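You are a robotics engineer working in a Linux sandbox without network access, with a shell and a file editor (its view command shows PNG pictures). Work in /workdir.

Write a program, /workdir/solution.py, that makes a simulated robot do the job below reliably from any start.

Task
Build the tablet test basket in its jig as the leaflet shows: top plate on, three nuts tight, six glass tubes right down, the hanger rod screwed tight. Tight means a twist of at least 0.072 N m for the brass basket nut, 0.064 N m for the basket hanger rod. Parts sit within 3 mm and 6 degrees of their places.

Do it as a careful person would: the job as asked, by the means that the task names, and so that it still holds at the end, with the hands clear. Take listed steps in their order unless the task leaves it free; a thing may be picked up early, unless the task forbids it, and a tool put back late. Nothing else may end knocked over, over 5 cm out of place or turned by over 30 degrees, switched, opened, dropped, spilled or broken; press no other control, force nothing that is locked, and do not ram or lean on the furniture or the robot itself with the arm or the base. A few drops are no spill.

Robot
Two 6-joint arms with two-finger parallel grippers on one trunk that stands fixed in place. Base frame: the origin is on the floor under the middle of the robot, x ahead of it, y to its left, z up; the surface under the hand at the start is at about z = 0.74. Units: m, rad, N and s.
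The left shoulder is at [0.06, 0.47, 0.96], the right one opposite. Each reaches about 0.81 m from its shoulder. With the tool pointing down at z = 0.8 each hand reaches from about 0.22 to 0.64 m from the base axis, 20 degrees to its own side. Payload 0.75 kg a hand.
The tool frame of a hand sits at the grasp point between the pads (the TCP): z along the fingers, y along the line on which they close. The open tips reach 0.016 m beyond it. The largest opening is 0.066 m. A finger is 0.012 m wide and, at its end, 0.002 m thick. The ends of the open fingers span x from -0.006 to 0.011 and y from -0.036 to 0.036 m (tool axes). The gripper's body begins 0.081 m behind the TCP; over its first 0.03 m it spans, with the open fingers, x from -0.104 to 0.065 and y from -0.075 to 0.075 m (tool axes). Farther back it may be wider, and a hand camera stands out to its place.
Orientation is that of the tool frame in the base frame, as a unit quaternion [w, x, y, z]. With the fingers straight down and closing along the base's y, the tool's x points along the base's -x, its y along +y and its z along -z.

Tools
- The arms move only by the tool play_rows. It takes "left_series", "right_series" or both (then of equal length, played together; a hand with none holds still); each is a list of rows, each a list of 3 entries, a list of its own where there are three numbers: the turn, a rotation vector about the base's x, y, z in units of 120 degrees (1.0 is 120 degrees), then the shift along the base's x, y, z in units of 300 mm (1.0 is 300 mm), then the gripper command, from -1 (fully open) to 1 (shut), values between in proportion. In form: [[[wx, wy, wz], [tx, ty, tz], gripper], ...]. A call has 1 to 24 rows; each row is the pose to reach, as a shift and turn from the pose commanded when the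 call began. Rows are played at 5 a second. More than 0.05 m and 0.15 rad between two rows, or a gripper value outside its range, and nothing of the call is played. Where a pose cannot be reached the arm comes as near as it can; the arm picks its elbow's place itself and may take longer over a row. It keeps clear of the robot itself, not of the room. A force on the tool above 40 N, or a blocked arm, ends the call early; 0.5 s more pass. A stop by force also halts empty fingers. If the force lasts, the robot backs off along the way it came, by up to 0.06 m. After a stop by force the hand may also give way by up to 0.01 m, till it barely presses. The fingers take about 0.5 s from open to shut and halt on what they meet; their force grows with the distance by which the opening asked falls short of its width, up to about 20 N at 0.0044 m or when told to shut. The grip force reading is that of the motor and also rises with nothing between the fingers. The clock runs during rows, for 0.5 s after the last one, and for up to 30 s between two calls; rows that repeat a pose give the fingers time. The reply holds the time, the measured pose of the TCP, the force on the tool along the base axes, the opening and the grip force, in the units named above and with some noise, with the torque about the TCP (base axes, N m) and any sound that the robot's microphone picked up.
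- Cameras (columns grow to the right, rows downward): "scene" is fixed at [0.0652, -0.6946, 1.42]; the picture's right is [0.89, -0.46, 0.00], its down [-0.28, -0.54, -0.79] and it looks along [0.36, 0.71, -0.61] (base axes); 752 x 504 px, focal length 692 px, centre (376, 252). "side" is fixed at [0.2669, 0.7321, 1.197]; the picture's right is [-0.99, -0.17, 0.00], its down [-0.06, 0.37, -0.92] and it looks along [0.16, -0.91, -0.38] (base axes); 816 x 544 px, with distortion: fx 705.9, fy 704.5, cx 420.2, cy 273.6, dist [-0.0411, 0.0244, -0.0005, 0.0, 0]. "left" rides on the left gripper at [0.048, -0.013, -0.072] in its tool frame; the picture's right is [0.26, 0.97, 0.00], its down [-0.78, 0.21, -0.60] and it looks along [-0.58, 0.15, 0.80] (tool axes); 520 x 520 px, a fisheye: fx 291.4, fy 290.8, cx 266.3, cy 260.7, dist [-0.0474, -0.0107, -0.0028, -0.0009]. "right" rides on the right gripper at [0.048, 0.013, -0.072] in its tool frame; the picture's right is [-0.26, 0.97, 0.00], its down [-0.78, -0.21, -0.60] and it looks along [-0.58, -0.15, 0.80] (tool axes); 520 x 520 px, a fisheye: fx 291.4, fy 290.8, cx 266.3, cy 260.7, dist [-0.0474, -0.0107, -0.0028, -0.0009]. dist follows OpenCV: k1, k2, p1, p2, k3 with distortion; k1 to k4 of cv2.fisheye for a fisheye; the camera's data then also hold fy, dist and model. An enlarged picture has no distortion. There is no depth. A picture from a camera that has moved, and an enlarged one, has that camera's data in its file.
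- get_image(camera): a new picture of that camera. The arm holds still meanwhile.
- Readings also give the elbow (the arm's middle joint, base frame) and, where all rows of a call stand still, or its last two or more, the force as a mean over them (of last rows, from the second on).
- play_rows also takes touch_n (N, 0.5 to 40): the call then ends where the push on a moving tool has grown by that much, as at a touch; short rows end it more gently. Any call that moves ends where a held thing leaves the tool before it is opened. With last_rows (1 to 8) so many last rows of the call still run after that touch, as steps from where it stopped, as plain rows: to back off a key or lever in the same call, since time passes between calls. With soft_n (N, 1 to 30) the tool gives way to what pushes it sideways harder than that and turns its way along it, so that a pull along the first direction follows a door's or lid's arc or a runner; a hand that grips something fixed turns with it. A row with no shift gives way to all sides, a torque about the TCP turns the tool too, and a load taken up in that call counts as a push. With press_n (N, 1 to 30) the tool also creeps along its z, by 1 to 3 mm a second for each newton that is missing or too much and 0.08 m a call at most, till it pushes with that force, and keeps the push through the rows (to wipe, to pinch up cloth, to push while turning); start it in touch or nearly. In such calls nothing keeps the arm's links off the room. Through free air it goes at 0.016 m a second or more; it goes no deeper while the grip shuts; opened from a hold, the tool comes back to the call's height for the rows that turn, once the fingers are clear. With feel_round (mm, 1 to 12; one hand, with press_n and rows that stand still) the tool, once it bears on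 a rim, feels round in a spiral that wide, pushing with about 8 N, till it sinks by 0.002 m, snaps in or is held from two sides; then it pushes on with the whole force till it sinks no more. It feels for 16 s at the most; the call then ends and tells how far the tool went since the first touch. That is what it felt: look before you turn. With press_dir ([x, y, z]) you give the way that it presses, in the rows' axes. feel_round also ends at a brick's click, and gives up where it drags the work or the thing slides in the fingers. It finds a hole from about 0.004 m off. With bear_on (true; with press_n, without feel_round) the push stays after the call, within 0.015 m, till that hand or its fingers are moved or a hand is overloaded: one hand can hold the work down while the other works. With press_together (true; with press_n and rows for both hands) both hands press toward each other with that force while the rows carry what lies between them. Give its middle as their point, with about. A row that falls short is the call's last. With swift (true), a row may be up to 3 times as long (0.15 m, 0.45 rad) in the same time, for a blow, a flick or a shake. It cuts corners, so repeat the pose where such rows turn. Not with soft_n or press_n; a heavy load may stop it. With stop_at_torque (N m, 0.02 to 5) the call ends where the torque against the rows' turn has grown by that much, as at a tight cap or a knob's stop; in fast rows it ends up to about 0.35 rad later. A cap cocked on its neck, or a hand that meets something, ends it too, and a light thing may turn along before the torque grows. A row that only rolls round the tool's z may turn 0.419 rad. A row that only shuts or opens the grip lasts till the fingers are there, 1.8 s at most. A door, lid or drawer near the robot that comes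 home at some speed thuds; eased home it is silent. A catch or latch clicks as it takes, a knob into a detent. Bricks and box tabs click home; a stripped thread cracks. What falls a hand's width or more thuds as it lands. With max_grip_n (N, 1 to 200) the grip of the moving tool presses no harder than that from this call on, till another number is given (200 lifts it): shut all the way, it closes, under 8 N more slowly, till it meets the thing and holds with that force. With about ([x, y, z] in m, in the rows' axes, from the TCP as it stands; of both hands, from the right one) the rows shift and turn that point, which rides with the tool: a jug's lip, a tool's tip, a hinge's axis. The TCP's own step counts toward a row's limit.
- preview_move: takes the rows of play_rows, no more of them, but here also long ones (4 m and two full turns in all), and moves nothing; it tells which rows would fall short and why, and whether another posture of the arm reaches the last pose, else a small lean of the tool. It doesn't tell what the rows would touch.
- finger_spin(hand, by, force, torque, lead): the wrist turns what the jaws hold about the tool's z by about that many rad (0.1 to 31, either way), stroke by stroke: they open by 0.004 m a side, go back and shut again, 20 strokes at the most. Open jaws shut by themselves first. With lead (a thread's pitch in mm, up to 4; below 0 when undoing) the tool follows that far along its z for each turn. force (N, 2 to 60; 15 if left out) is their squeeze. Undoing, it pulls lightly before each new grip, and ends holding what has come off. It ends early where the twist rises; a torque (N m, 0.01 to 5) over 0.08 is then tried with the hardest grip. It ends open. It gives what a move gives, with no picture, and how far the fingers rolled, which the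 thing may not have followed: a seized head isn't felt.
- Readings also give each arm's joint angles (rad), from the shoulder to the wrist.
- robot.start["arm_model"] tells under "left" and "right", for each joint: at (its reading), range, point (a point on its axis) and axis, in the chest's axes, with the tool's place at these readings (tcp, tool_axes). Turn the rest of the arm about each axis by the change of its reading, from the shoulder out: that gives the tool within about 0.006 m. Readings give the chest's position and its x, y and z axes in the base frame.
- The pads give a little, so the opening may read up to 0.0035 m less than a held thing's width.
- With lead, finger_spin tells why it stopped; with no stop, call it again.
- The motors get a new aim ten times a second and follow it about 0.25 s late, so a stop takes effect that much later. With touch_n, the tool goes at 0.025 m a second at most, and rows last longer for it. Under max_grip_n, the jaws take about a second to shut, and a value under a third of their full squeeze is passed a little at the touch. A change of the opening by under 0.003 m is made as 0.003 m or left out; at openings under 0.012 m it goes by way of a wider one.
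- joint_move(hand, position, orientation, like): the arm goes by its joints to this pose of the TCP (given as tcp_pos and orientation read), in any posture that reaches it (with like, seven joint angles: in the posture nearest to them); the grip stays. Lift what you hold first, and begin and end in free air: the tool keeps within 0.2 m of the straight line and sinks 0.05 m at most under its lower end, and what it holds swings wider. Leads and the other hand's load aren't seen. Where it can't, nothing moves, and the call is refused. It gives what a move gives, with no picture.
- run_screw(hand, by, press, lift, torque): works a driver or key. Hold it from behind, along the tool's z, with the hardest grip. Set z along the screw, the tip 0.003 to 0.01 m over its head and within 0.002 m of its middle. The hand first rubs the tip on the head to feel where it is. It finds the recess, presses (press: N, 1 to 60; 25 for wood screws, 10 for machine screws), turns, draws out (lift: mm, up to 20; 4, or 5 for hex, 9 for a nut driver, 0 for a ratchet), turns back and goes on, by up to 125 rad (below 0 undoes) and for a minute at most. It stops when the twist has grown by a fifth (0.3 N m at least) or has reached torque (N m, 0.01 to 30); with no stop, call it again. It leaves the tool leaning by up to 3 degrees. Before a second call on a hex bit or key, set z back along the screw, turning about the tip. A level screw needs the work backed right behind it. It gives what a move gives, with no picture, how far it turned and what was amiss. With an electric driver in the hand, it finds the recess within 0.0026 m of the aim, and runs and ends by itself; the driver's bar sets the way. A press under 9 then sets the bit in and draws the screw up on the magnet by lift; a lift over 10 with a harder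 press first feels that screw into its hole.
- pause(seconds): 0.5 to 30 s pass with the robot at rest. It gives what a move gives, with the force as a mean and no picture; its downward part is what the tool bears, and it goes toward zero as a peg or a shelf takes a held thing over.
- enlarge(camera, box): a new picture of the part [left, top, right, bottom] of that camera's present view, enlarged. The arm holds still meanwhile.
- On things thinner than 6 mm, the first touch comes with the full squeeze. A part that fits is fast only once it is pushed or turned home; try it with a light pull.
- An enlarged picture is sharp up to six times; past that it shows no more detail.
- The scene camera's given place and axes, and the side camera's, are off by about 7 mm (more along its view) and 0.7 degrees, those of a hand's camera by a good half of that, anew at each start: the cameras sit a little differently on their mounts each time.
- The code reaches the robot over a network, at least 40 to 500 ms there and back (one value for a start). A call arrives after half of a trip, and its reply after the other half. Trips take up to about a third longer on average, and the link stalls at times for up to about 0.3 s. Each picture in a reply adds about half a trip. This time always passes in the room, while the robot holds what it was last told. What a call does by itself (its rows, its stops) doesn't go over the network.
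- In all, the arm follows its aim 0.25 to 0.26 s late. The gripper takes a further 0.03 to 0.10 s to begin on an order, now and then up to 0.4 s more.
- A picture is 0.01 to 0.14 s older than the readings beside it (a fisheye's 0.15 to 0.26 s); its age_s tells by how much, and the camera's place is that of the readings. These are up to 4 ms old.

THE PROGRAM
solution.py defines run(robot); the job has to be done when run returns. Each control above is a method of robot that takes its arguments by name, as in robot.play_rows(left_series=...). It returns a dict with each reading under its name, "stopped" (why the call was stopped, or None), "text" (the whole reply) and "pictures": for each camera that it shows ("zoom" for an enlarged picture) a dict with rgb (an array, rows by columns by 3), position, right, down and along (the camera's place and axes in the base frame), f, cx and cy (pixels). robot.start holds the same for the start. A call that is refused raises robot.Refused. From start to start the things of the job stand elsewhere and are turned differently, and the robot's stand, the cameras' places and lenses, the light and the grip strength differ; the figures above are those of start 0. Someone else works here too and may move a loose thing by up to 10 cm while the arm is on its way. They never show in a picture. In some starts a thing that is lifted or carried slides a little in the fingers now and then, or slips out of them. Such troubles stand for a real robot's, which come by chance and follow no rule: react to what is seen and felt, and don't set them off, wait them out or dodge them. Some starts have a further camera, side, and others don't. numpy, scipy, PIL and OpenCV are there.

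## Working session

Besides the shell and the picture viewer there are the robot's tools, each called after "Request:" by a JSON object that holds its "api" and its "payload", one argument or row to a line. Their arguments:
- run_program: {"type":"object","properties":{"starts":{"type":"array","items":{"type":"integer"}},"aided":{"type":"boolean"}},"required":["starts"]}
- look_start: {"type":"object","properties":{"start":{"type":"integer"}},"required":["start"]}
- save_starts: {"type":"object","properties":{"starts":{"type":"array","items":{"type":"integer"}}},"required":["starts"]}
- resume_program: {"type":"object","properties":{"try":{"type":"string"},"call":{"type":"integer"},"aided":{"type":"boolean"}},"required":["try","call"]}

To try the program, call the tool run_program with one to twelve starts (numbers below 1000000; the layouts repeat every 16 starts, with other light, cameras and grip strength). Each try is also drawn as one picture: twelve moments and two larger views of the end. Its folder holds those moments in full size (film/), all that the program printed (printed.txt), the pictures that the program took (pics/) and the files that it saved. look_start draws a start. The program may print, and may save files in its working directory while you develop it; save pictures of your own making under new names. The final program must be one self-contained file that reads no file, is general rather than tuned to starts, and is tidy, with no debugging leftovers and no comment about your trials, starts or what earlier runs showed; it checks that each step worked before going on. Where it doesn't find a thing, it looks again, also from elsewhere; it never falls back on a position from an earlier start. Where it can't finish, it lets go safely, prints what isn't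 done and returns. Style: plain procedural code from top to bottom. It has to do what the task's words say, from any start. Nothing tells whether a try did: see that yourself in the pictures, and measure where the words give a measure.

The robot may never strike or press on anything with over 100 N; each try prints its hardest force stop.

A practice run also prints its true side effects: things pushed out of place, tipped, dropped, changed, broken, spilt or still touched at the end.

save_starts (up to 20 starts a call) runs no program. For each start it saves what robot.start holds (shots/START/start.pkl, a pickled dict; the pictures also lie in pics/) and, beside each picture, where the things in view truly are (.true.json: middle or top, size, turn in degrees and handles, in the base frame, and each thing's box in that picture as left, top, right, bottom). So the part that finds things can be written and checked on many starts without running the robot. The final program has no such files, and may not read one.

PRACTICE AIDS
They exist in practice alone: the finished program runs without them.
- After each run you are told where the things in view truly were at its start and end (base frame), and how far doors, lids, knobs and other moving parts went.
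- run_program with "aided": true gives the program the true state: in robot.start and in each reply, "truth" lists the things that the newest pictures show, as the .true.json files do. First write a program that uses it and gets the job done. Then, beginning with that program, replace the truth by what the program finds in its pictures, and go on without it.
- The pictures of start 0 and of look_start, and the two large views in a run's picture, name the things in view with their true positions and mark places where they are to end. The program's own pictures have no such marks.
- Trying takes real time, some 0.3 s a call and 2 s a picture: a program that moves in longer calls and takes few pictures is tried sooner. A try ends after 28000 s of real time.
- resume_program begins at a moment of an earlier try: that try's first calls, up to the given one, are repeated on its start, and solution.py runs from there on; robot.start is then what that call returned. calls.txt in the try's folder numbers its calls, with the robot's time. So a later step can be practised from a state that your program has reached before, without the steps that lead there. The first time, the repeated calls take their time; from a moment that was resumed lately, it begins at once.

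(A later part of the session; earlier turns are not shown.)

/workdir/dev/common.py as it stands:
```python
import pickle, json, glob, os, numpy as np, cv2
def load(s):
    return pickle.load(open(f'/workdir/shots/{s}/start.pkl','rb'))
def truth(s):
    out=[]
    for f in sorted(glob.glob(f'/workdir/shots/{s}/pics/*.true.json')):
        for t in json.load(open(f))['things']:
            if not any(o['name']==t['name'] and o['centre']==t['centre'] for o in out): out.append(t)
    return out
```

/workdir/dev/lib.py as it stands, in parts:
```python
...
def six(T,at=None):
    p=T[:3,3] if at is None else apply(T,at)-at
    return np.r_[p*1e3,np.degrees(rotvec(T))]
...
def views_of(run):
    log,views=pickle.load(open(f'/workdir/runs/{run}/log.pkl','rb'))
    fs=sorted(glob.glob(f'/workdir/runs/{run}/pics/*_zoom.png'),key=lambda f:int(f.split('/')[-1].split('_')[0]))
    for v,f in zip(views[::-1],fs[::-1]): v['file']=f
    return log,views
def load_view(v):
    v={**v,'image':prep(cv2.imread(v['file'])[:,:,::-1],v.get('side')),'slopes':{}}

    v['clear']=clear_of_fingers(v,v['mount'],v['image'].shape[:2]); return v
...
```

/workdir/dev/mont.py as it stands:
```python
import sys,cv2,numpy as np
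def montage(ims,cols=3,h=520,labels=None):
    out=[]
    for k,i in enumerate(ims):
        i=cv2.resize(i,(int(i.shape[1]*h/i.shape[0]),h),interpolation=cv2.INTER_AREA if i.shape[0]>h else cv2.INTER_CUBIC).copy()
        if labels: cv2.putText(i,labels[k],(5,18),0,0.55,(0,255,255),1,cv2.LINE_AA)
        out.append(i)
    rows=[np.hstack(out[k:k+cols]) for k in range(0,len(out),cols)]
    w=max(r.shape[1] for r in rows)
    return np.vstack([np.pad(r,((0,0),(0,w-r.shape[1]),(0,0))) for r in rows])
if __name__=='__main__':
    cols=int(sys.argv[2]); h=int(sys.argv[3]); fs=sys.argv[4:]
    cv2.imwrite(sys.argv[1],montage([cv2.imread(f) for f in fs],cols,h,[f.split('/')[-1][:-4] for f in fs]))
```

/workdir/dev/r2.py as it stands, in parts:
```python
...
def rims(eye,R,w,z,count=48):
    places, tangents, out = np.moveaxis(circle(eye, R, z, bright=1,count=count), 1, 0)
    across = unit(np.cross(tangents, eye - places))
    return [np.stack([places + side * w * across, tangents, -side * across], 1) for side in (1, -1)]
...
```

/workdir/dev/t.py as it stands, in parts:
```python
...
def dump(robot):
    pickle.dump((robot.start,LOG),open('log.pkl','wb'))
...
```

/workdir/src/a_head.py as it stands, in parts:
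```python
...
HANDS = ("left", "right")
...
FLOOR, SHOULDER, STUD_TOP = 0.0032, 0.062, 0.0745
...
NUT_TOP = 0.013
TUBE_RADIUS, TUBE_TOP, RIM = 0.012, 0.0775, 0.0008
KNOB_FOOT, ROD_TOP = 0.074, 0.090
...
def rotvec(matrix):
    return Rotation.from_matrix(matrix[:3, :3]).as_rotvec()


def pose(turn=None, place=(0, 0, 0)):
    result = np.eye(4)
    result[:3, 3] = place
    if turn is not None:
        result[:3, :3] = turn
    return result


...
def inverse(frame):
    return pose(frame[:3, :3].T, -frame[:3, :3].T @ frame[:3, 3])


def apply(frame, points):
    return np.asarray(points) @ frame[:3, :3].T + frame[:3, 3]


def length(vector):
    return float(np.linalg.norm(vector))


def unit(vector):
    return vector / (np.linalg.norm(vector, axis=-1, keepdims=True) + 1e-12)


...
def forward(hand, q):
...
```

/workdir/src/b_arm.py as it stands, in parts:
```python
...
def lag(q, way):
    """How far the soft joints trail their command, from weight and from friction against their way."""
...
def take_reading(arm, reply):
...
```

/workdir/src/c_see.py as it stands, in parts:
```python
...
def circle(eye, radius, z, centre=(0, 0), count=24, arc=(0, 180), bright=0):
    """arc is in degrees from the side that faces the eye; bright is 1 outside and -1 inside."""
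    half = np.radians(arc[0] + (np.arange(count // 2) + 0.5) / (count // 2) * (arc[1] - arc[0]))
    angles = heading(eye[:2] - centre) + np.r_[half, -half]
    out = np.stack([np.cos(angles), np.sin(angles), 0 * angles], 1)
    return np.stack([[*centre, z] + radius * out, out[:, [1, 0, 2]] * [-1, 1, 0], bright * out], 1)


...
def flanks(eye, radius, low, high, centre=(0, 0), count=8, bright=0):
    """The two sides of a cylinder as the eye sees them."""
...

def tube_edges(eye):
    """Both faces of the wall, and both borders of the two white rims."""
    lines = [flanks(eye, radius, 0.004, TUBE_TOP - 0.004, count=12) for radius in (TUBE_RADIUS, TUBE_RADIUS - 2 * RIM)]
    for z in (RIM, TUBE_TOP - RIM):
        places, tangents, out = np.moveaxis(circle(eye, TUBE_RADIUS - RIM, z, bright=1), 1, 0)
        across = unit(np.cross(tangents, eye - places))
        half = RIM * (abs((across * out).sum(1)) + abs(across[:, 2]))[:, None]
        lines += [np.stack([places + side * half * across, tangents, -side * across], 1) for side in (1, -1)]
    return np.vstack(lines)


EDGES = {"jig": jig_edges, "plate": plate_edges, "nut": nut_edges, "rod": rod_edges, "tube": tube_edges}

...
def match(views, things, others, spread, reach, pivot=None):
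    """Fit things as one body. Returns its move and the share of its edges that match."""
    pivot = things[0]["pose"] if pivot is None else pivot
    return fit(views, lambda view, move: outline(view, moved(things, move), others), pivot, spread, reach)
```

```bash
cd /workdir/dev; python3 - <<'EOF'
import re
p='/workdir/src/c_see.py'; s=open(p).read()
a=s.index('def tube_edges'); b=s.index('EDGES = {')
s=s[:a]+'''def tube_edges(eye):
    """Both faces of the wall, and both borders of the two white rims."""
    lines = [flanks(eye, radius, 0.004, TUBE_TOP - 0.004, count=12) for radius in (TUBE_RADIUS, 0.0106)]
    for z in (0.0006, TUBE_TOP - 0.0006):
        places, tangents, _ = np.moveaxis(circle(eye, 0.01155, z), 1, 0)
        across = unit(np.cross(tangents, eye - places))
        lines += [np.stack([places + side * 0.0012 * across, tangents, -side * across], 1) for side in (1, -1)]
    return np.vstack(lines)


'''+s[b:]
open(p,'w').write(s)
p='/workdir/src/a_head.py'; s=open(p).read()
s=s.replace('TUBE_RADIUS, TUBE_TOP, RIM = 0.012, 0.0775, 0.0008','TUBE_RADIUS, TUBE_TOP = 0.0124, 0.0775')
open(p,'w').write(s)
EOF
grep -n "RIM" ../src/*; python3 - <<'EOF'
import json
for t in json.load(open('/workdir/shots/0/pics/'+[f for f in __import__('os').listdir('/workdir/shots/0/pics') if 'scene' in f and 'true' in f][0]))['things']: print(t)
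EOF
cat > r3.py <<'EOF'
exec(open('lib.py').read())
# re-measure held tubes / seated tubes with the present model
for s in (5,7,12,13,3):
    log,views=views_of(f'019_start{s}'); V={v['n']:v for v in views}; best={}
    for l in log:
        if l[1]=='match' and l[3][0][0]['kind']=='tube':
            k=tuple(l[2])
            if k not in best or l[3][2]>best[k][2]: best[k]=l[3]
    out=[]
    for k,(t,o,sh) in best.items():
        if len(k)==1 and (V[k[0]]['held'] is None or k[0]-1 not in V): continue
        if len(out)>9: break
        vs=[load_view(V[n]) for n in k]
        mv,share=match(vs,t,o,[0.02,0.02,0,0.002,0.002,0.003],0.0015)
        d=six(mv,t[0]['pose'][:3,3])
        out.append(1); print(s,k,'%.2f->%.2f'%(sh,share),d,'' if len(k)==1 else 'z %.1f'%(((mv@t[0]['pose'])[2,3]-o[0]['pose'][2,3]-FLOOR)*1e3))
EOF
python3 r3.py
```

```text
{'name': 'basket top plate', 'centre': [0.372, 0.099, 0.752], 'size': [0.098, 0.097, 0.024], 'yaw': -99.0, 'tilt': 0, 'foot_top_z': [0.74, 0.764], 'box': [280, 251, 343, 293]}
{'name': 'glass basket tube', 'centre': [0.297, -0.075, 0.779], 'size': [0.024, 0.024, 0.078], 'yaw': -32.0, 'tilt': 0, 'foot_top_z': [0.74, 0.817], 'box': [298, 312, 321, 368]}
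{'name': 'glass basket tube', 'centre': [0.328, -0.172, 0.779], 'size': [0.024, 0.024, 0.078], 'yaw': 83.0, 'tilt': 0, 'foot_top_z': [0.74, 0.817], 'box': [353, 352, 374, 411]}
{'name': 'glass basket tube', 'centre': [0.548, -0.341, 0.779], 'size': [0.024, 0.024, 0.078], 'yaw': 119.0, 'tilt': 0, 'foot_top_z': [0.74, 0.817], 'box': [579, 384, 614, 444]}
{'name': 'glass basket tube', 'centre': [0.419, -0.103, 0.779], 'size': [0.024, 0.024, 0.078], 'yaw': -3.0, 'tilt': 0, 'foot_top_z': [0.74, 0.817], 'box': [391, 297, 412, 352]}
{'name': 'glass basket tube', 'centre': [0.565, -0.235, 0.752], 'size': [0.024, 0.024, 0.078], 'yaw': -91.0, 'tilt': 90, 'foot_top_z': [0.736, 0.769], 'box': [517, 348, 577, 386]}
{'name': 'glass basket tube', 'centre': [0.482, -0.277, 0.787], 'size': [0.024, 0.024, 0.078], 'yaw': -90.0, 'tilt': 0, 'foot_top_z': [0.748, 0.825], 'box': [504, 362, 533, 422]}
{'name': 'brass basket nut', 'centre': [0.605, 0.151, 0.746], 'size': [0.015, 0.015, 0.013], 'yaw': 25.0, 'tilt': 0, 'foot_top_z': [0.74, 0.753], 'box': [418, 210, 428, 220]}
{'name': 'brass basket nut', 'centre': [0.59, 0.212, 0.746], 'size': [0.015, 0.015, 0.013], 'yaw': 140.0, 'tilt': 0, 'foot_top_z': [0.74, 0.753], 'box': [398, 195, 403, 205]}
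{'name': 'brass basket nut', 'centre': [0.586, 0.076, 0.746], 'size': [0.015, 0.015, 0.013], 'yaw': 34.0, 'tilt': 0, 'foot_top_z': [0.74, 0.753], 'box': [432, 235, 442, 247]}
{'name': 'basket hanger rod', 'centre': [0.544, 0.142, 0.79], 'size': [0.022, 0.022, 0.09], 'yaw': 98.0, 'tilt': 0, 'foot_top_z': [0.745, 0.835], 'box': [389, 179, 403, 220]}
{'name': 'tube draining board', 'centre': [0.452, -0.225, 0.751], 'size': [0.16, 0.116, 0.023], 'yaw': -90.0, 'tilt': 0, 'foot_top_z': [0.74, 0.763], 'box': [400, 341, 545, 460]}
{'name': 'basket frame', 'centre': [0.492, -0.02, 0.788], 'size': [0.098, 0.098, 0.084], 'yaw': -90.0, 'tilt': 0, 'foot_top_z': [0.746, 0.831], 'box': [384, 237, 450, 309]}
{'name': 'hanger stand', 'centre': [0.544, 0.142, 0.753], 'size': [0.052, 0.052, 0.026], 'yaw': -82.0, 'tilt': 0, 'foot_top_z': [0.74, 0.766], 'box': [380, 209, 411, 239]}
5 (307,) 0.62->0.70 [-0.63 -1.13 -3.09  0.53 -0.35 -0.  ] 
5 (320, 321) 0.51->0.49 [-0.4  -0.58 -2.4   0.62 -0.31 -0.  ] z 0.5
5 (332,) 0.47->0.68 [ 0.46 -0.4  -0.95  0.21  0.17  0.  ] 
5 (339, 340) 0.44->0.56 [ 0.07 -0.8  -1.15 -0.35  0.25  0.  ] z -0.3
5 (353,) 0.49->0.60 [-0.34 -0.53 -0.98  0.38 -0.33  0.  ] 
5 (370, 371) 0.56->0.60 [-0.19 -0.84 -1.6   0.35 -0.41  0.  ] z -0.5
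5 (382,) 0.46->0.63 [ 0.16 -1.   -0.72  0.41  0.02  0.  ] 
5 (391, 392) 0.42->0.53 [ 0.44  0.08 -0.41  0.1  -0.04  0.  ] z -0.2
5 (420,) 0.56->0.63 [ 0.33 -0.58 -1.47  0.35 -0.03  0.  ] 
5 (431, 432) 0.57->0.60 [ 0.22 -1.02 -1.19 -0.29 -0.02  0.  ] z 0.4
7 (100, 97) 0.05->0.04 [ 0.21 -0.01 -0.2   0.06  0.13  0.  ] z -19.9
7 (100, 85) 0.09->0.07 [-0.69 -0.37  0.62  0.4   0.28 -0.  ] z -10.3
7 (221, 218) 0.06->0.04 [ 0.28  0.31 -0.23 -0.06  0.15 -0.  ] z -19.9
7 (386,) 0.53->0.88 [-0.25  0.43 -0.55  0.1   0.11 -0.  ] 
7 (396, 397) 0.42->0.64 [-0.7  -0.1  -0.37 -0.28  0.4  -0.  ] z -0.4
7 (409,) 0.47->0.75 [ 0.4  -0.23 -0.97 -0.12  0.39 -0.01] 
7 (419, 420) 0.44->0.48 [ 0.69  0.28 -3.14  0.56  0.53  0.01] z -0.5
7 (431,) 0.48->0.65 [ 0.54  0.51 -2.3  -0.61  0.41 -0.  ] 
7 (447,) 0.40->0.73 [ 0.1   0.11 -0.06  0.28 -0.02 -0.02] 
7 (457, 458) 0.44->0.46 [ 0.78  0.55 -2.56 -0.36  0.24  0.  ] z -0.3
12 (340,) 0.59->0.75 [ 0.16  0.61 -0.92 -0.28  0.06  0.  ] 
12 (357, 358) 0.49->0.62 [ 0.42  0.9  -1.49 -0.19  0.08  0.  ] z -0.2
12 (372,) 0.60->0.66 [ 0.21 -0.79 -1.09  0.35  0.17  0.  ] 
12 (383,) 0.57->0.63 [ 0.16 -0.72 -0.99  0.28  0.21 -0.  ] 
12 (394,) 0.60->0.63 [ 0.17 -0.78 -1.12  0.39  0.2   0.  ] 
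12 (409, 410) 0.44->0.51 [ 0.19 -0.5  -0.88 -0.28  0.1  -0.  ] z -0.2
12 (423,) 0.52->0.78 [ 0.16  0.55 -1.01 -0.12 -0.01  0.  ] 
12 (438, 439) 0.46->0.54 [ 0.25  0.74 -3.19 -0.74  0.08  0.  ] z -0.2
12 (450,) 0.57->0.66 [ 0.8  -0.11 -1.66  0.11  0.84 -0.  ] 
12 (457,) 0.55->0.69 [ 1.02 -0.18 -2.25  0.08  0.93  0.  ] 
13 (101, 86) 0.07->0.06 [-0.54  0.01  0.51  0.23  0.01 -0.  ] z -10.2
13 (86, 101) 0.05->0.02 [ 0.02 -0.08 -0.3   0.04  0.05 -0.  ] z -11.1
13 (439,) 0.57->0.77 [ 0.26 -0.77 -0.98  0.53  0.16 -0.01] 
13 (450, 451) 0.32->0.38 [-0.06 -0.74 -1.32  0.53  0.38 -0.  ] z -0.5
13 (463,) 0.55->0.78 [ 0.22  0.63 -0.96 -0.58  0.17  0.  ] 
13 (474,) 0.49->0.73 [ 0.24  0.58 -0.88 -0.51  0.14 -0.  ] 
13 (485,) 0.59->0.74 [-0.07  0.46 -0.83 -0.55  0.32 -0.01] 
13 (496,) 0.51->0.67 [ 0.19  0.63 -0.95 -0.51  0.21 -0.  ] 
13 (507,) 0.52->0.68 [ 0.25  0.69 -1.05 -0.61  0.17  0.  ] 
13 (579, 576) 0.06->0.05 [-0.05  0.31 -0.03 -0.15  0.02  0.  ] z -18.8
3 (312,) 0.43->0.61 [ 0.46  0.39 -0.99 -0.03  0.14  0.  ] 
3 (323, 324) 0.48->0.59 [-0.04  0.6  -1.17  0.    0.45  0.  ] z -0.8
3 (335,) 0.51->0.67 [ 0.71 -0.25 -1.09  0.31  0.32  0.01] 
3 (344, 345) 0.43->0.54 [ 0.97 -0.15 -1.46  0.45  0.09  0.  ] z -0.4
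3 (357,) 0.55->0.69 [ 0.66  0.39 -1.92 -0.21  0.78  0.01] 
3 (367,) 0.52->0.71 [ 1.02  0.55 -3.07 -0.01  0.35 -0.  ] 
3 (377, 378) 0.49->0.53 [ 0.75  0.57 -2.58 -0.02  0.37  0.  ] z -0.4
3 (389,) 0.48->0.59 [ 0.5  -0.48 -1.59  0.18  0.3   0.  ] 
3 (401, 402) 0.55->0.58 [ 1.04 -0.83 -2.2  -0.04 -0.1   0.  ] z 1.0
3 (413, 416) 0.11->0.10 [ 0.38 -1.09 -0.22 -0.07  0.02  0.09] z 10.5
```

```bash
cd /workdir/dev; cat > l2.py <<'EOF'
exec(open('lib.py').read())
D=[]
for s in (5,7,12,13,3,6):
    log,_=pickle.load(open(f'../runs/019_start{s}/log.pkl','rb'))
    calls={l[0]:l for l in log if l[1]=='play_rows'}
    def qof(r,h): 
        a={'hand':h}; take_reading(a,r); return a['q']
    last={};before={}
    for l in log:
        if l[1] in('play_rows','joint_move'):
            before[l[0]]=last; last=l[3]
        if l[1]=='follow' and l[0] in calls:
            c=calls[l[0]]; tgt,q,cmd,way,n,held=l[3]; h=l[2]
            if not before[l[0]]: continue
            D.append(dict(s=s,n=l[0],h=h,tgt=tgt,q=q,cmd=cmd,way=way,len=n,held=held,F=np.array(c[3][h+'_wrist_force']),M=np.array(c[3][h+'_torque']),opt=c[2],q0=qof(before[l[0]],h),t=c[3]['time']))
pickle.dump(D,open('/tmp/D.pkl','wb'))
for d in D:
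    if d['s']==7 and (461<=d['n']<=482 or 505<=d['n']<=515) or d['s']==13 and 455<=d['n']<=464:
        print(d['s'],d['n'],d['len'],'want',np.round((d['tgt']-d['q0'])*1e3).astype(int),'way',d['way'].astype(int),'res',np.round((d['q']-d['tgt'])*1e3,1),'def',np.round((d['q']-d['cmd']-lag(d['q'],0))*1e3,1),d['F'])
EOF
python3 l2.py
```

```text
7 462 3 want [ -2  22  12  11 -26 -13] way [-1  1  1  1 -1 -1] res [  1.4  -2.1   6.   -4.7 -12.2   4.2] def [  4.1 -22.7  -3.   -7.1  -9.9   7.4] [-0.1  0.8  2.2]
7 463 4 want [ -1  40   6  16 -37 -17] way [-1  1  1  1 -1 -1] res [  1.2  -0.7   5.9  -7.7 -13.7   7.3] def [  3.9 -21.5  -3.1 -10.  -11.3  10.5] [0.9 1.  1.7]
7 465 6 want [  0 -61 -28 -16  96  19] way [-1 -1 -1 -1  1  1] res [ -2.6   3.1   1.1   1.7 -13.2   0.6] def [  0.1  23.7  10.1   4.  -15.8  -2.6] [ 0.3  0.1 -3.7]
7 467 13 want [ 344 -153    1 -272  178  503] way [ 1  1  1 -1 -1  1] res [ 1.   2.7 -0.6 -5.1 -4.4  6.5] def [ -1.7 -16.8  -9.6  -2.8  -1.9   3.3] [1.6 0.4 1.8]
7 470 5 want [ -6  22  22   8 -37  -7] way [-1  1  1  1 -1 -1] res [-2.7  1.1 -1.5  3.1 -4.5 -3.3] def [  0.  -18.5 -10.5   0.8  -2.   -0.1] [1.1 1.4 2.3]
7 471 1 want [ 3 -1  1 -3  4  3] way [ 1 -1  1 -1  1  1] res [ 0.4  2.2 -1.  -5.2 -1.9  2.6] def [ -2.3  21.8 -10.   -3.   -4.4  -0.6] [ 3.7  3.7 -1.1]
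7 472 1 want [ 0 -2  1  5  2 -3] way [ 1 -1  1  1  1 -1] res [ 2.  -0.3  6.3 -6.6 -6.5  3.8] def [-0.7 19.4 -2.6 -8.9 -8.9  7. ] [ 4.1  5.4 -0.4]
7 473 3 want [ -2  14   8   1 -22   3] way [-1  1  1  1 -1  1] res [-1.3  1.9  1.9 -1.7 -4.5  9. ] def [  1.4 -17.8  -7.1  -4.   -2.    5.8] [-1.1 -0.4  1.4]
7 474 6 want [   1   72   48  -28 -118   27] way [ 1  1  1 -1 -1  1] res [-1.7 -2.3  3.6  4.5 -2.3 -4.5] def [ -4.4 -22.2  -5.4   6.8   0.2  -7.7] [-0.5  0.9  2. ]
7 475 4 want [  2  18   3 -11 -20  13] way [ 1  1  1 -1 -1  1] res [ 0.3 -9.5 -0.9  1.7  6.1 -2.4] def [ -2.4 -29.4  -9.9   4.    8.6  -5.6] [-5.8 -6.4 10.9]
7 476 1 want [ 0 -6 -6  5 16 -6] way [ 1 -1 -1  1  1 -1] res [ 0.6  7.5 -5.   1.5  3.6 -6.4] def [-2.1 27.3  4.  -0.8  1.2 -3.2] [-1.7 -2.7 -3.4]
7 477 1 want [-1 -7  5 -2 -4  6] way [ 1 -1  1 -1 -1  1] res [ 1.2  3.5  4.  -8.9 -8.7  6.5] def [-1.4 23.4 -5.  -6.7 -6.2  3.3] [ 3.6  3.7 -2.3]
7 478 1 want [-1 -3 -4  9  9 -6] way [-1 -1 -1  1  1 -1] res [-1.1  2.3  3.3  5.4 -7.7 -3.9] def [  1.6  22.3  12.3   3.2 -10.3  -0.7] [-0.2 -1.4 -2.5]
7 479 3 want [  1  14   3 -12 -14  12] way [ 1  1  1 -1 -1  1] res [ -0.3 -10.6   3.8  -1.5   1.1   0.2] def [ -3.  -30.5  -5.2   0.7   3.5  -3. ] [-2.9 -5.  11.1]
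7 480 1 want [  0  -5 -10   9  21  -8] way [ 1 -1 -1  1  1 -1] res [ 0.9  3.2 -0.1 -0.9 -1.7 -4.5] def [-1.7 23.2  8.9 -3.2 -4.1 -1.3] [-0.1 -1.2 -4. ]
7 481 1 want [-1 -3  0  1  2  4] way [-1 -1 -1  1  1  1] res [-0.5  3.  -3.3  3.8  2.2 -3.4] def [ 2.2 22.9  5.7  1.5 -0.3 -6.6] [-1.7 -1.6 -3.5]
7 482 3 want [  0  13  10 -11 -24  11] way [-1  1  1 -1 -1  1] res [-0.6 -9.   1.1 -1.6  2.5  2.3] def [  2.  -28.9  -7.9   0.6   5.   -0.9] [-6.  -5.1 10.1]
7 506 5 want [  10    2   84  -65 -128   74] way [ 1  1  1 -1 -1  1] res [ 1.2 -1.8  2.7 -2.  -7.1  4.1] def [ -1.5 -20.9  -6.4   0.3  -4.7   0.9] [0.6 1.1 2.2]
7 507 1 want [-1  2 -3  2  7 -4] way [-1  1 -1  1  1 -1] res [-2.3  0.4 -2.5  4.8 -3.5 -4.9] def [  0.4 -18.7   6.4   2.5  -6.1  -1.7] [-4.8 -4.7 -0.6]
7 508 1 want [ 2  0  3 -5  4  5] way [ 1  1  1 -1  1  1] res [-2.   0.3  3.5 -1.4 -7.9  2.6] def [ -4.7 -18.8  -5.5   0.9 -10.5  -0.6] [0.2 1.  3.5]
7 509 1 want [ 2  0 -3  1  8 -3] way [ 1  1 -1  1  1 -1] res [ 0.2  0.9 -3.9 -0.5  0.4 -3. ] def [ -2.5 -18.3   5.1  -2.9  -2.2   0.2] [-4.4 -4.5  0.2]
7 510 1 want [ 0 -1  4  1  0  3] way [ 1 -1  1  1  1  1] res [ 0.8  0.8  7.2 -3.8 -8.8  3.5] def [ -1.9  20.   -1.8  -6.1 -11.3   0.3] [ 3.4  5.3 -1.2]
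7 511 3 want [ -1  15   5  -7 -19   9] way [ 1  1  1 -1 -1  1] res [  2.   -2.3   6.1 -17.5 -12.4  14.3] def [ -0.6 -21.4  -2.9 -15.3  -9.9  11.1] [1.8 0.  1.7]
7 512 6 want [  -1   86   35  -46 -109   57] way [-1  1  1 -1 -1  1] res [ -1.4  -0.    7.2 -13.  -10.4   9.5] def [  1.3 -19.5  -1.7 -10.7  -7.9   6.3] [-1.  -0.4  2.4]
7 513 1 want [ 1  0 -7 13 10 -9] way [ 1  1 -1  1  1 -1] res [ -3.    1.9   3.1   8.6  -6.3 -16.4] def [ -5.7 -17.6  12.1   6.3  -8.9 -13.2] [-4.2 -7.5  0.6]
7 514 1 want [ 3 -2 -3 -9  6 16] way [ 1 -1 -1 -1  1  1] res [ -2.    2.5   1.4   7.   -2.3 -12.7] def [ -4.7  22.   10.5   9.3  -4.8 -15.9] [-1.2 -2.8 -3.6]
7 515 3 want [  2  15   4 -23 -19  30] way [ 1  1  1 -1 -1  1] res [ -2.7 -14.2   8.1  -0.7  -7.3  -8.1] def [ -5.4 -33.7  -0.9   1.6  -5.  -11.3] [-5.1 -6.9 11.5]
13 456 3 want [  2  15  30  11 -51  -1] way [ 1  1  1  1 -1 -1] res [ -0.4  10.4 -15.3  -2.6  11.5  -8.6] def [ -3.1  -7.9 -24.3  -4.9  14.1  -5.4] [1.9 0.5 2.2]
13 457 4 want [  0  35  27   0 -69  11] way [ 1  1  1  1 -1  1] res [  2.7   7.1 -10.5 -19.3  10.8  22. ] def [ -0.  -11.2 -19.5 -24.3  13.4  18.8] [0.8 0.4 1.8]
13 459 7 want [ -3 -82 -14  18  94 -19] way [-1 -1 -1  1  1 -1] res [  3.   10.6 -12.7 -25.7   1.7  25.1] def [  5.7  28.5  -3.7 -28.1  -0.8  28.3] [-0.6 -0.8 -3.6]
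13 461 18 want [ -407   425 -1015   372   745  -854] way [-1  1  1  1 -1 -1] res [  3.5  13.2 -14.1 -12.    7.9   7.6] def [  6.2 -10.3 -23.1 -14.4  10.5  10.8] [1.7 0.5 1.8]
13 464 4 want [ -6 -19  87  27 -77 -34] way [-1 -1  1  1 -1 -1] res [  3.3  -3.4 -26.5 -11.1  12.6  10.8] def [  6.   19.9 -35.6 -13.5  14.8  14. ] [6.6 4.4 4.3]
```

```bash
cd /workdir/dev; cat > l3.py <<'EOF'
exec(open('lib.py').read())
D=pickle.load(open('/tmp/D.pkl','rb'))
for s,h in((13,'right'),(7,'right'),(5,'left'),(3,'left')):
    log,_=pickle.load(open(f'../runs/019_start{s}/log.pkl','rb'))
    print(s,h,'jumps',[l[0] for l in log if l[1]=='joint_move' and l[2]['hand']==h])
    E=[d for d in D if d['s']==s and d['h']==h and not d['opt'] and abs(d['F'][2])<4.5]
    for i in range(0,len(E),20):
        e=np.array([np.r_[(forward(h,d['q'])[:3,3]-forward(h,d['tgt'])[:3,3])*1e3,rotvec(forward(h,d['q'])@inverse(forward(h,d['tgt'])))*1e3] for d in E[i:i+20]])
        print('  ',E[i]['n'],np.median(e,0),1.48*np.median(abs(e-np.median(e,0)),0))
print([l for l in log if l[1]=='play_rows'][50][3]['text'])
EOF
python3 l3.py; sed -n 460,464p ../runs/019_start13/calls.txt | cut -c1-600
```

```text
13 right jumps [2, 199, 202, 205, 345, 350, 353, 356]
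   26 [ 0.78  0.48  0.55  3.2  -1.18 -1.23] [1.05 0.87 1.56 2.97 2.54 1.72]
   108 [ 0.23  0.02 -1.34  1.2  -1.01  1.1 ] [1.19 0.91 2.25 3.51 3.99 2.51]
   411 [ 2.    1.07 -0.92 -3.02 -3.54  0.48] [ 0.95  1.48  2.52  6.05 11.46  4.94]
   514 [ 1.52  0.96 -1.41 -6.12  1.65  4.88] [1.   1.61 1.25 4.61 8.03 2.74]
   586 [ 0.41  0.28 -2.75 -9.98 -3.37  0.9 ] [0.69 0.92 2.31 4.03 6.49 1.71]
   637 [ 1.59  0.24 -1.13 -6.15  6.11  2.74] [0.72 0.81 1.09 2.88 5.48 4.18]
   722 [ 1.39  0.9  -0.57 -4.96  0.93  1.44] [1.11 0.96 1.12 2.74 7.33 4.22]
   834 [ 1.36  0.98 -1.22 -3.98 -2.16  0.06] [0.8  1.09 1.76 6.73 7.02 4.18]
   918 [ 0.99  1.03 -1.36 -5.24  9.02  6.42] [0.58 0.28 1.74 0.64 2.46 2.52]
7 right jumps [2, 176, 179, 182, 300, 303, 306, 356, 359, 364, 367, 370]
   25 [ 0.44  0.17  0.39  1.49 -1.43 -1.02] [0.58 0.75 1.35 2.68 3.1  1.8 ]
   107 [-0.24  0.23 -0.38 -0.46  0.19 -0.54] [0.75 1.07 0.88 3.03 3.12 2.07]
   244 [ 0.23  0.01 -0.35 -0.45 -2.35 -1.48] [1.48 0.73 0.77 3.33 3.14 2.77]
   378 [ 0.3  -0.03  0.68  0.09 -1.28 -2.84] [0.69 0.47 2.47 1.82 3.85 3.75]
   412 [-0.24 -0.3  -0.94 -0.43  1.01 -1.09] [0.53 0.51 1.02 2.87 2.89 3.92]
   441 [ 0.59  0.18 -0.77  1.15 -2.16  0.01] [0.66 0.62 1.05 2.84 4.45 2.72]
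   474 [ 0.08  0.14 -1.66  0.47 -1.13 -0.02] [0.42 0.44 0.61 2.7  3.91 2.56]
   501 [ 0.36  0.23 -1.07  0.6  -1.26  0.95] [0.49 0.94 1.65 4.73 3.1  2.6 ]
   534 [ 0.26  0.21 -1.39  1.46 -1.07 -0.04] [0.57 0.59 1.77 4.32 3.27 2.02]
   562 [ 0.01  0.11 -1.12 -2.18  0.49 -0.04] [0.78 1.07 1.31 3.71 2.73 3.58]
   595 [ 0.29 -0.05 -0.79 -1.19  0.34 -0.01] [1.14 0.65 0.94 3.69 2.89 2.41]
   676 [-0.18  0.44 -0.7   0.92 -1.58  0.12] [0.81 0.68 0.64 3.18 2.85 2.51]
   788 [ 0.41  0.11 -0.85 -0.05 -1.32 -1.82] [0.65 0.57 0.48 2.85 3.57 1.01]
5 left jumps [1, 172, 175, 178, 229, 232, 235, 286, 289, 292]
   3 [ 0.15 -0.36  0.44 -1.13 -1.69  0.47] [1.9  1.26 1.52 4.07 3.27 3.95]
   105 [-0.95  0.15 -1.02  1.51  2.95 -0.82] [0.59 0.78 0.8  6.77 1.94 0.98]
   137 [-0.39  0.21 -0.73  2.15  1.41 -0.5 ] [1.11 1.06 1.17 3.24 1.59 1.63]
   240 [-0.27  0.2  -0.33  1.87  1.01 -0.29] [0.93 0.97 0.94 2.87 1.4  1.89]
   308 [ 0.2   0.56 -0.6   1.14 -1.38 -0.3 ] [0.37 0.73 1.29 4.84 2.07 2.66]
   338 [-0.05  0.13  0.12  1.12 -1.47 -0.33] [0.87 1.2  1.18 4.36 5.94 4.08]
   365 [ 0.06 -0.01  0.32 -1.47 -0.    1.89] [0.64 1.03 0.74 4.04 3.29 1.67]
   413 [ 0.14  0.36 -0.4   1.46  0.94 -0.26] [0.96 0.73 0.49 2.41 0.94 2.02]
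   463 [ 0.32 -0.23  0.49 -0.4  -0.18  0.38] [1.02 0.66 0.84 2.64 3.83 1.73]
   566 [ 0.56 -0.36  0.58 -0.67  0.03 -0.03] [0.98 1.31 2.1  4.2  3.44 2.77]
   678 [ 0.38 -0.2   1.07 -1.71 -1.63  1.22] [0.92 1.08 2.57 3.62 4.14 1.43]
3 left jumps [1, 166, 171, 174, 177, 231, 234, 237, 291, 294, 297]
   3 [ 0.21  0.3   0.24 -1.36 -1.92  1.11] [1.99 1.48 1.01 2.8  2.95 2.21]
   107 [ 0.19 -0.22 -0.14 -0.29 -0.97 -1.47] [1.13 0.88 1.94 3.71 2.76 2.74]
   179 [ 0.08 -0.07 -0.9   0.88 -1.3  -0.05] [1.49 0.49 2.3  3.52 6.21 3.01]
   246 [-0.39 -0.17 -0.63 -0.61  0.39 -0.03] [1.35 0.97 1.57 2.33 3.36 3.39]
   313 [-0.09  0.15 -0.37  0.93  0.19  0.44] [0.76 0.63 1.51 3.17 2.42 4.25]
   341 [ 0.63 -0.52 -0.31  1.05  0.62  0.16] [1.43 0.61 1.41 4.25 2.6  1.58]
   373 [-0.37 -0.22 -0.45  3.21  2.55 -1.23] [1.16 0.92 1.59 2.57 3.23 4.24]
   411 [ 1.   -1.12 -0.25 -0.11 -4.1  -0.83] [1.62 0.92 1.78 3.4  4.13 2.51]
   528 [ 0.35 -0.84  0.45 -1.6  -3.79 -0.45] [1.92 1.62 1.68 2.98 2.98 3.33]
   622 [ 0.83 -0.22  0.63 -1.14 -2.98 -1.03] [1.22 1.55 1.24 3.53 3.44 3.55]
   720 [ 0.93 -0.38  0.92 -2.27 -2.9   0.25] [1.35 1.15 1.69 3.93 6.54 3.26]
   800 [ 0.61 -0.72  1.03 -0.83 -5.58 -1.24] [1.25 1.54 2.11 4.45 5.9  2.21]
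   915 [ 0.49 -0.6   1.51 -1.85 -0.65 -0.54] [2.02 0.47 1.96 4.3  2.88 1.63]
time: 158.6
left_tcp_pos: [0.4925, 0.1274, 0.8466]
left_orientation: [-0.009, 0.519, 0.854, 0.031]
left_wrist_force: [0.1, 0.1, 0.9]
left_torque: [0.05, 0.09, -0.03]
left_width: 0.0126
left_grasp_force: 32.8
left_joint angles: [0.691, 0.852, 0.0, 0.944, -0.059, 1.374, -0.389]
left_elbow: [0.2636, 0.3009, 1.1128]
right_tcp_pos: [0.3103, -0.4165, 1.0317]
right_orientation: [-0.004, -0.003, 1.0, -0.008]
right_wrist_force: [0.5, 0.6, 0.3]
right_torque: [0.0, 0.01, 0.0]
right_width: 0.066
right_grasp_force: 0.0
right_joint angles: [0.22, -0.328, 0.0, 2.004, -0.012, 1.477, 0.213]
right_elbow: [0.0209, -0.479, 1.263]
left joints allow a turn about the tool's z of: [2.618, -3.316]
chest position: [0.0, -0.0001, 0.9602]
chest axes: [[1.0, 0.0, 0.0], [0.0, 1.0, 0.0], [0.0, 0.0, 1.0]]
460 1042.8 s enlarge
461 1047.9 s play_rows
462 1048.3 s enlarge
463 1049.0 s enlarge
464 1051.3 s play_rows
```

```bash
cd /workdir/dev; cat > l4.py <<'EOF'
exec(open('lib.py').read())
D=pickle.load(open('/tmp/D.pkl','rb'))
PT=np.array([0,0,0.04])
def jac(h,q):
    T=forward(h,q); return np.array([np.r_[apply(forward(h,q+d),PT)-apply(T,PT),rotvec(forward(h,q+d)@inverse(T))]/1e-5 for d in np.eye(6)*1e-5]).T
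for d in D: d['J']=jac(d['h'],d['tgt']); d['e']=d['J']@(d['q']-d['tgt'])
jumps={s:[(l[0],l[2]['hand']) for l in pickle.load(open(f'../runs/019_start{s}/log.pkl','rb'))[0] if l[1]=='joint_move'] for s in (5,7,12,13,3,6)}
def run(gb,gd,show=False):
    allr=[]
    for s in (5,7,12,13,3,6):
        for h in HANDS:
            E=[d for d in D if d['s']==s and d['h']==h and not d['opt']]
            b=np.zeros(6); dr=np.zeros(6); R=[]; lastn=0
            for d in E:
                if any(lastn<n<d['n'] and hh==h for n,hh in jumps[s]): b[:]=0
                lastn=d['n']
                r=d['e']-b-d['J']@(dr*d['way'])
                if abs(d['F'][2])>4.5 or length(d['e'][:3])>0.006: continue
                if d['len']<8 and d['n']>100: R.append(r*1e3)
                b+=gb*r; big=np.abs(d['tgt']-d['q0'])>0.004
                dr+=gd*np.linalg.solve(d['J'],r)*d['way']*big
            if len(R)>20:
                allr+=R
                if show: print(s,h,len(R),np.sqrt((np.array(R)**2).mean(0)),'drag',-dr*1e3)
    print(gb,gd,np.sqrt((np.array(allr)**2).mean(0)))
for gb,gd in((0,0),(.1,0),(.2,0),(.4,0),(0,.05),(.15,.05),(.15,.1),(.15,.2),(.3,.15)): run(gb,gd)
run(0,0,True);run(.15,.1,True)
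EOF
python3 l4.py
```

```text
0 0 [1.28 1.08 1.66 4.23 4.03 3.02]
0.1 0 [1.05 1.02 1.51 3.53 3.56 2.85]
0.2 0 [1.04 1.02 1.51 3.49 3.46 2.84]
0.4 0 [1.06 1.03 1.53 3.51 3.41 2.9 ]
0 0.05 [1.3  1.1  1.69 4.05 3.87 3.18]
0.15 0.05 [1.   1.   1.48 3.32 3.28 2.96]
0.15 0.1 [1.04 1.06 1.55 3.4  3.44 3.11]
0.15 0.2 [1.13 1.15 1.68 3.58 3.73 3.36]
0.3 0.15 [1.09 1.11 1.61 3.52 3.53 3.23]
5 left 156 [0.95 1.02 1.34 3.72 3.06 2.24] drag [-0. -0. -0. -0. -0. -0.]
5 right 48 [2.76 1.42 1.54 3.8  4.78 2.42] drag [-0. -0. -0. -0. -0. -0.]
7 left 57 [1.11 1.15 1.56 4.14 4.47 4.17] drag [-0. -0. -0. -0. -0. -0.]
7 right 198 [0.88 0.84 1.51 3.43 3.55 2.89] drag [-0. -0. -0. -0. -0. -0.]
12 left 123 [1.1  1.11 1.57 3.54 3.08 2.56] drag [-0. -0. -0. -0. -0. -0.]
12 right 114 [1.13 0.99 1.88 4.39 4.06 3.25] drag [-0. -0. -0. -0. -0. -0.]
13 left 91 [0.96 1.17 1.61 3.76 4.46 3.33] drag [-0. -0. -0. -0. -0. -0.]
13 right 102 [1.62 1.09 2.36 7.51 5.93 3.89] drag [-0. -0. -0. -0. -0. -0.]
3 left 178 [1.39 1.21 1.68 3.72 4.13 3.  ] drag [-0. -0. -0. -0. -0. -0.]
3 right 36 [1.68 1.4  1.21 3.96 3.05 2.93] drag [-0. -0. -0. -0. -0. -0.]
6 left 26 [0.87 0.6  1.68 3.05 3.41 2.05] drag [-0. -0. -0. -0. -0. -0.]
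0 0 [1.28 1.08 1.66 4.23 4.03 3.02]
5 left 156 [0.98 1.08 1.31 3.29 2.92 2.89] drag [ 1.51  3.28 -0.74  1.96 -0.05  3.14]
5 right 48 [1.32 1.32 1.52 3.02 3.   2.91] drag [-0.62 -1.58 -1.5  -0.06 -1.01 -2.19]
7 left 57 [0.87 0.88 1.28 2.97 3.27 3.25] drag [-0.52  1.21 -2.69  0.22  0.92  0.71]
7 right 198 [0.92 0.99 1.6  3.87 3.53 3.12] drag [-0.41  0.73 -0.42  0.03  1.53 -0.34]
12 left 123 [1.01 0.95 1.46 3.55 2.9  2.63] drag [-0.97  0.22 -1.57 -0.65  0.65 -0.61]
12 right 114 [0.97 0.88 1.78 3.09 3.19 2.75] drag [-0.29 -1.11 -2.04 -0.27  0.95  0.22]
13 left 91 [0.88 1.05 1.64 3.2  3.43 3.4 ] drag [-1.7  -0.45 -1.11 -1.76  1.16 -2.67]
13 right 102 [1.14 1.19 1.73 3.65 5.17 3.94] drag [ 0.33  0.32 -0.2   1.38 -0.67  1.13]
3 left 178 [1.14 1.1  1.48 3.2  3.14 3.23] drag [ 2.18  0.62 -3.25  1.84  1.07  3.93]
3 right 36 [1.51 1.55 1.34 3.26 2.66 3.32] drag [-0.91  1.47  1.2   0.38  0.49  0.47]
6 left 26 [1.13 0.78 1.91 3.56 4.3  1.83] drag [-0.39  0.77 -1.   -0.52  0.89 -0.2 ]
0.15 0.1 [1.04 1.06 1.55 3.4  3.44 3.11]
```

```bash
cd /workdir/dev; cat >> l4.py <<'EOF'
print()
for s in (5,7,12,13,3,6):
    for h in HANDS:
        b=np.zeros(6)
        for d in [d for d in D if d['s']==s and d['h']==h and not d['opt']]:
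            d['r']=np.linalg.solve(d['J'],d['e']-b)
            if abs(d['F'][2])<4.5 and length(d['e'][:3])<0.006: b+=0.15*(d['e']-b)
E=[d for d in D if 'r' in d and abs(d['F'][2])<4.5 and d['n']>100 and d['q'][2]>0.85]
for j in range(6):
    print('joint',j)
    for lo,hi in((0,.7),(.7,2),(2,4),(4,8),(8,16),(16,40),(40,120),(120,5000)):
        r=np.array([d['r'][j]*d['way'][j]*1e3 for d in E if lo<=abs(d['tgt'][j]-d['q0'][j])*1e3<hi and (d['len']<9 or lo>100)])
        if len(r)>5: print('   ',lo,hi,len(r),np.percentile(r,[10,25,50,75,90]))
EOF
python3 l4.py | sed -n '/^$/,$p'
```

```text
joint 0
    0 0.7 277 [-0.44 -0.01  0.63  1.33  2.45]
    0.7 2 228 [-1.46 -0.7   0.05  1.36  2.29]
    2 4 108 [-2.11 -1.2  -0.05  1.05  2.88]
    4 8 47 [-3.27 -2.4  -0.43  0.77  2.23]
    8 16 25 [-3.85 -1.79 -0.83  0.8   2.15]
    16 40 36 [-3.36 -1.38  1.2   3.5   6.65]
    40 120 29 [-5.6  -4.18 -0.55  1.73  3.52]
    120 5000 531 [-3.91 -1.88  0.35  2.55  4.77]
joint 1
    0 0.7 32 [-0.38  0.88  1.81  2.88  8.92]
    0.7 2 60 [-1.81 -1.1   0.93  2.74  5.14]
    2 4 83 [-2.35 -1.09 -0.03  1.52  2.99]
    4 8 97 [-4.08 -2.24 -0.63  1.14  3.08]
    8 16 103 [-4.78 -2.95 -0.32  2.53  5.28]
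    16 40 218 [-4.86 -2.29  0.15  2.57  4.65]
    40 120 152 [-5.17 -3.59 -1.42  0.7   2.63]
    120 5000 538 [-5.79 -3.25 -0.39  3.1   5.78]
joint 2
    0 0.7 29 [-0.45  1.11  4.35  6.77 12.16]
    0.7 2 67 [-1.95 -0.16  2.16  5.18  8.52]
    2 4 63 [-1.89 -0.54  1.95  5.38  6.9 ]
    4 8 102 [-3.27 -1.5   1.03  3.78  6.12]
    8 16 136 [-5.24 -1.44  1.15  5.16  6.67]
    16 40 219 [-7.21 -3.44  1.67  5.83 10.34]
    40 120 122 [-7.78 -4.13 -1.98  1.88  5.9 ]
    120 5000 530 [-6.87 -2.99  1.55  5.28  8.91]
joint 3
    0 0.7 106 [-2.5  -0.54  0.91  2.95  4.44]
    0.7 2 146 [-3.07 -1.3   0.34  2.13  3.89]
    2 4 157 [-4.   -2.2   0.29  2.01  4.3 ]
    4 8 124 [-5.52 -2.42 -0.65  1.89  4.94]
    8 16 106 [-8.45 -4.36 -0.88  2.29  6.68]
    16 40 117 [-7.9  -2.43 -0.02  2.8   5.86]
    40 120 214 [-6.56 -2.9  -0.19  2.69  5.56]
    120 5000 178 [-6.69 -3.36 -0.    2.78  6.86]
joint 4
    0 0.7 31 [-3.05 -1.64  0.97  3.13  4.93]
    0.7 2 37 [-3.56 -1.27  1.47  3.17  6.44]
    2 4 69 [-4.16 -1.67 -0.09  3.11  5.02]
    4 8 85 [-5.1  -2.66 -0.62  2.99  6.47]
    8 16 70 [-5.13 -2.73 -0.55  2.45  8.01]
    16 40 165 [-6.4  -2.92  0.19  4.14  7.48]
    40 120 360 [-7.71 -4.65 -1.12  2.54  5.71]
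    120 5000 402 [-7.44 -4.64 -1.12  2.76  6.76]
joint 5
    0 0.7 80 [-1.5  -0.48  0.98  2.86  5.96]
    0.7 2 103 [-2.7  -0.97  0.73  2.82  5.5 ]
    2 4 113 [-3.2  -1.94 -0.15  2.84  5.51]
    4 8 144 [-4.46 -3.08 -0.12  2.27  6.48]
    8 16 97 [-10.11  -5.12  -0.65   2.74   8.21]
    16 40 100 [-7.97 -5.21 -0.6   3.69  7.51]
    40 120 99 [-9.34 -4.7  -0.69  3.6   7.71]
    120 5000 545 [-7.16 -3.8  -0.06  3.24  6.84]
```

```bash
cd /workdir/dev; cat > l5.py <<'EOF'
exec(open('lib.py').read())
D=pickle.load(open('/tmp/D.pkl','rb'))
import matplotlib; matplotlib.use('Agg')
EOF
python3 l5.py 2>&1 | tail -1; cat > l5.py <<'EOF'
exec(open('lib.py').read())
D=pickle.load(open('/tmp/D.pkl','rb'))
ks=np.r_[np.arange(1,60,.25),np.arange(60,700,.5)]
for s,h in((5,'left'),(7,'right'),(3,'left'),(13,'right')):
    for j in (0,1,2,4):
        E=[d for d in D if d['s']==s and d['h']==h and not d['opt'] and abs(d['F'][2])<4.5 and abs(d['tgt'][j]-d['q0'][j])>0.012 and d['q'][2]>0.8]
        q=np.array([d['q'][j] for d in E]); r=np.array([d['q'][j]-d['tgt'][j] for d in E])*1e3; w=np.array([d['way'][j] for d in E])
        ok=abs(r)<12; q,r,w=q[ok],r[ok],w[ok]; res=[]
        for mode in (0,1):
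            sd=[]
            for k in ks:
                A=np.c_[np.ones_like(q),w,np.sin(k*q)*(w if mode else 1),np.cos(k*q)*(w if mode else 1)]
                sd.append((r-A@np.linalg.lstsq(A,r,rcond=None)[0]).std())
            i=np.argmin(sd); res.append('k %.1f sd %.2f (median %.2f)'%(ks[i],sd[i],np.median(sd)))
        print(s,h,j,len(q),res)
EOF
python3 l5.py
```

```text
ModuleNotFoundError: No module named 'matplotlib'
5 left 0 86 ['k 130.5 sd 3.38 (median 3.73)', 'k 315.5 sd 3.39 (median 3.73)']
5 left 1 152 ['k 184.5 sd 3.72 (median 3.90)', 'k 407.0 sd 3.72 (median 3.90)']
5 left 2 135 ['k 205.5 sd 4.97 (median 5.24)', 'k 537.5 sd 5.08 (median 5.24)']
5 left 4 156 ['k 565.0 sd 4.11 (median 4.23)', 'k 322.5 sd 4.08 (median 4.23)']
7 right 0 83 ['k 466.0 sd 2.33 (median 2.51)', 'k 402.0 sd 2.33 (median 2.51)']
7 right 1 143 ['k 20.8 sd 3.23 (median 3.40)', 'k 412.0 sd 3.23 (median 3.40)']
7 right 2 145 ['k 188.5 sd 4.20 (median 4.43)', 'k 137.0 sd 4.25 (median 4.44)']
7 right 4 160 ['k 108.5 sd 4.43 (median 4.59)', 'k 10.0 sd 4.43 (median 4.60)']
3 left 0 93 ['k 251.5 sd 3.49 (median 4.05)', 'k 138.0 sd 3.68 (median 4.05)']
3 left 1 168 ['k 1.0 sd 4.03 (median 4.44)', 'k 93.5 sd 4.28 (median 4.45)']
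3 left 2 156 ['k 532.0 sd 4.91 (median 5.18)', 'k 612.5 sd 4.96 (median 5.17)']
3 left 4 188 ['k 248.0 sd 4.84 (median 5.05)', 'k 153.5 sd 4.88 (median 5.05)']
13 right 0 75 ['k 138.0 sd 2.86 (median 3.32)', 'k 164.5 sd 2.82 (median 3.32)']
13 right 1 89 ['k 90.5 sd 4.19 (median 4.62)', 'k 593.0 sd 4.21 (median 4.62)']
13 right 2 65 ['k 378.0 sd 4.15 (median 4.65)', 'k 220.0 sd 4.26 (median 4.64)']
13 right 4 109 ['k 5.8 sd 5.41 (median 5.87)', 'k 608.5 sd 5.57 (median 5.88)']
```

```bash
cd /workdir/dev; ls ../runs/019_start7/pics | sed -n '1,12p'; cat > l6.py <<'EOF'
exec(open('lib.py').read())
for s in (7,3):
    log,views=views_of(f'019_start{s}')
    st=None; M={}
    out=[]
    for v in views:
        j=json.load(open(v['file'][:-4]+'.json'))
        T=inverse(forward(v['hand'],v['q']))@pose(None,j['position'])
        out.append((v['hand'],v['n'],T[:3,3]*1e3))
    for h in HANDS:
        a=np.array([o[2] for o in out if o[0]==h]); print(s,h,len(a),a.mean(0),a.std(0),np.abs(a-a.mean(0)).max(0))
print(j)
EOF
python3 l6.py
```

```text
000_left.json
000_left.png
000_right.json
000_right.png
000_scene.json
000_scene.png
000_side.json
000_side.png
006_zoom.json
006_zoom.png
008_zoom.json
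008_zoom.png
7 left 158 [ 47.22 -11.82 -72.33] [0.41 0.32 0.33] [1.49 0.8  1.26]
7 right 208 [ 48.06  12.48 -72.76] [0.31 0.25 0.38] [0.94 0.89 1.78]
3 left 238 [ 49.35 -12.58 -72.88] [0.39 0.62 0.35] [2.08 1.25 1.6 ]
3 right 120 [ 48.04  13.04 -72.68] [0.21 0.22 0.22] [0.59 0.62 0.71]
{'position': [0.3941, -0.3718, 1.071], 'right': [0.0876, 0.9931, 0.0775], 'down': [0.5557, -0.1133, 0.8236], 'along': [0.8267, -0.0291, -0.5619], 'f': 509.6, 'cx': 96.0, 'cy': 547.6, 'age_s': 0.225}
```

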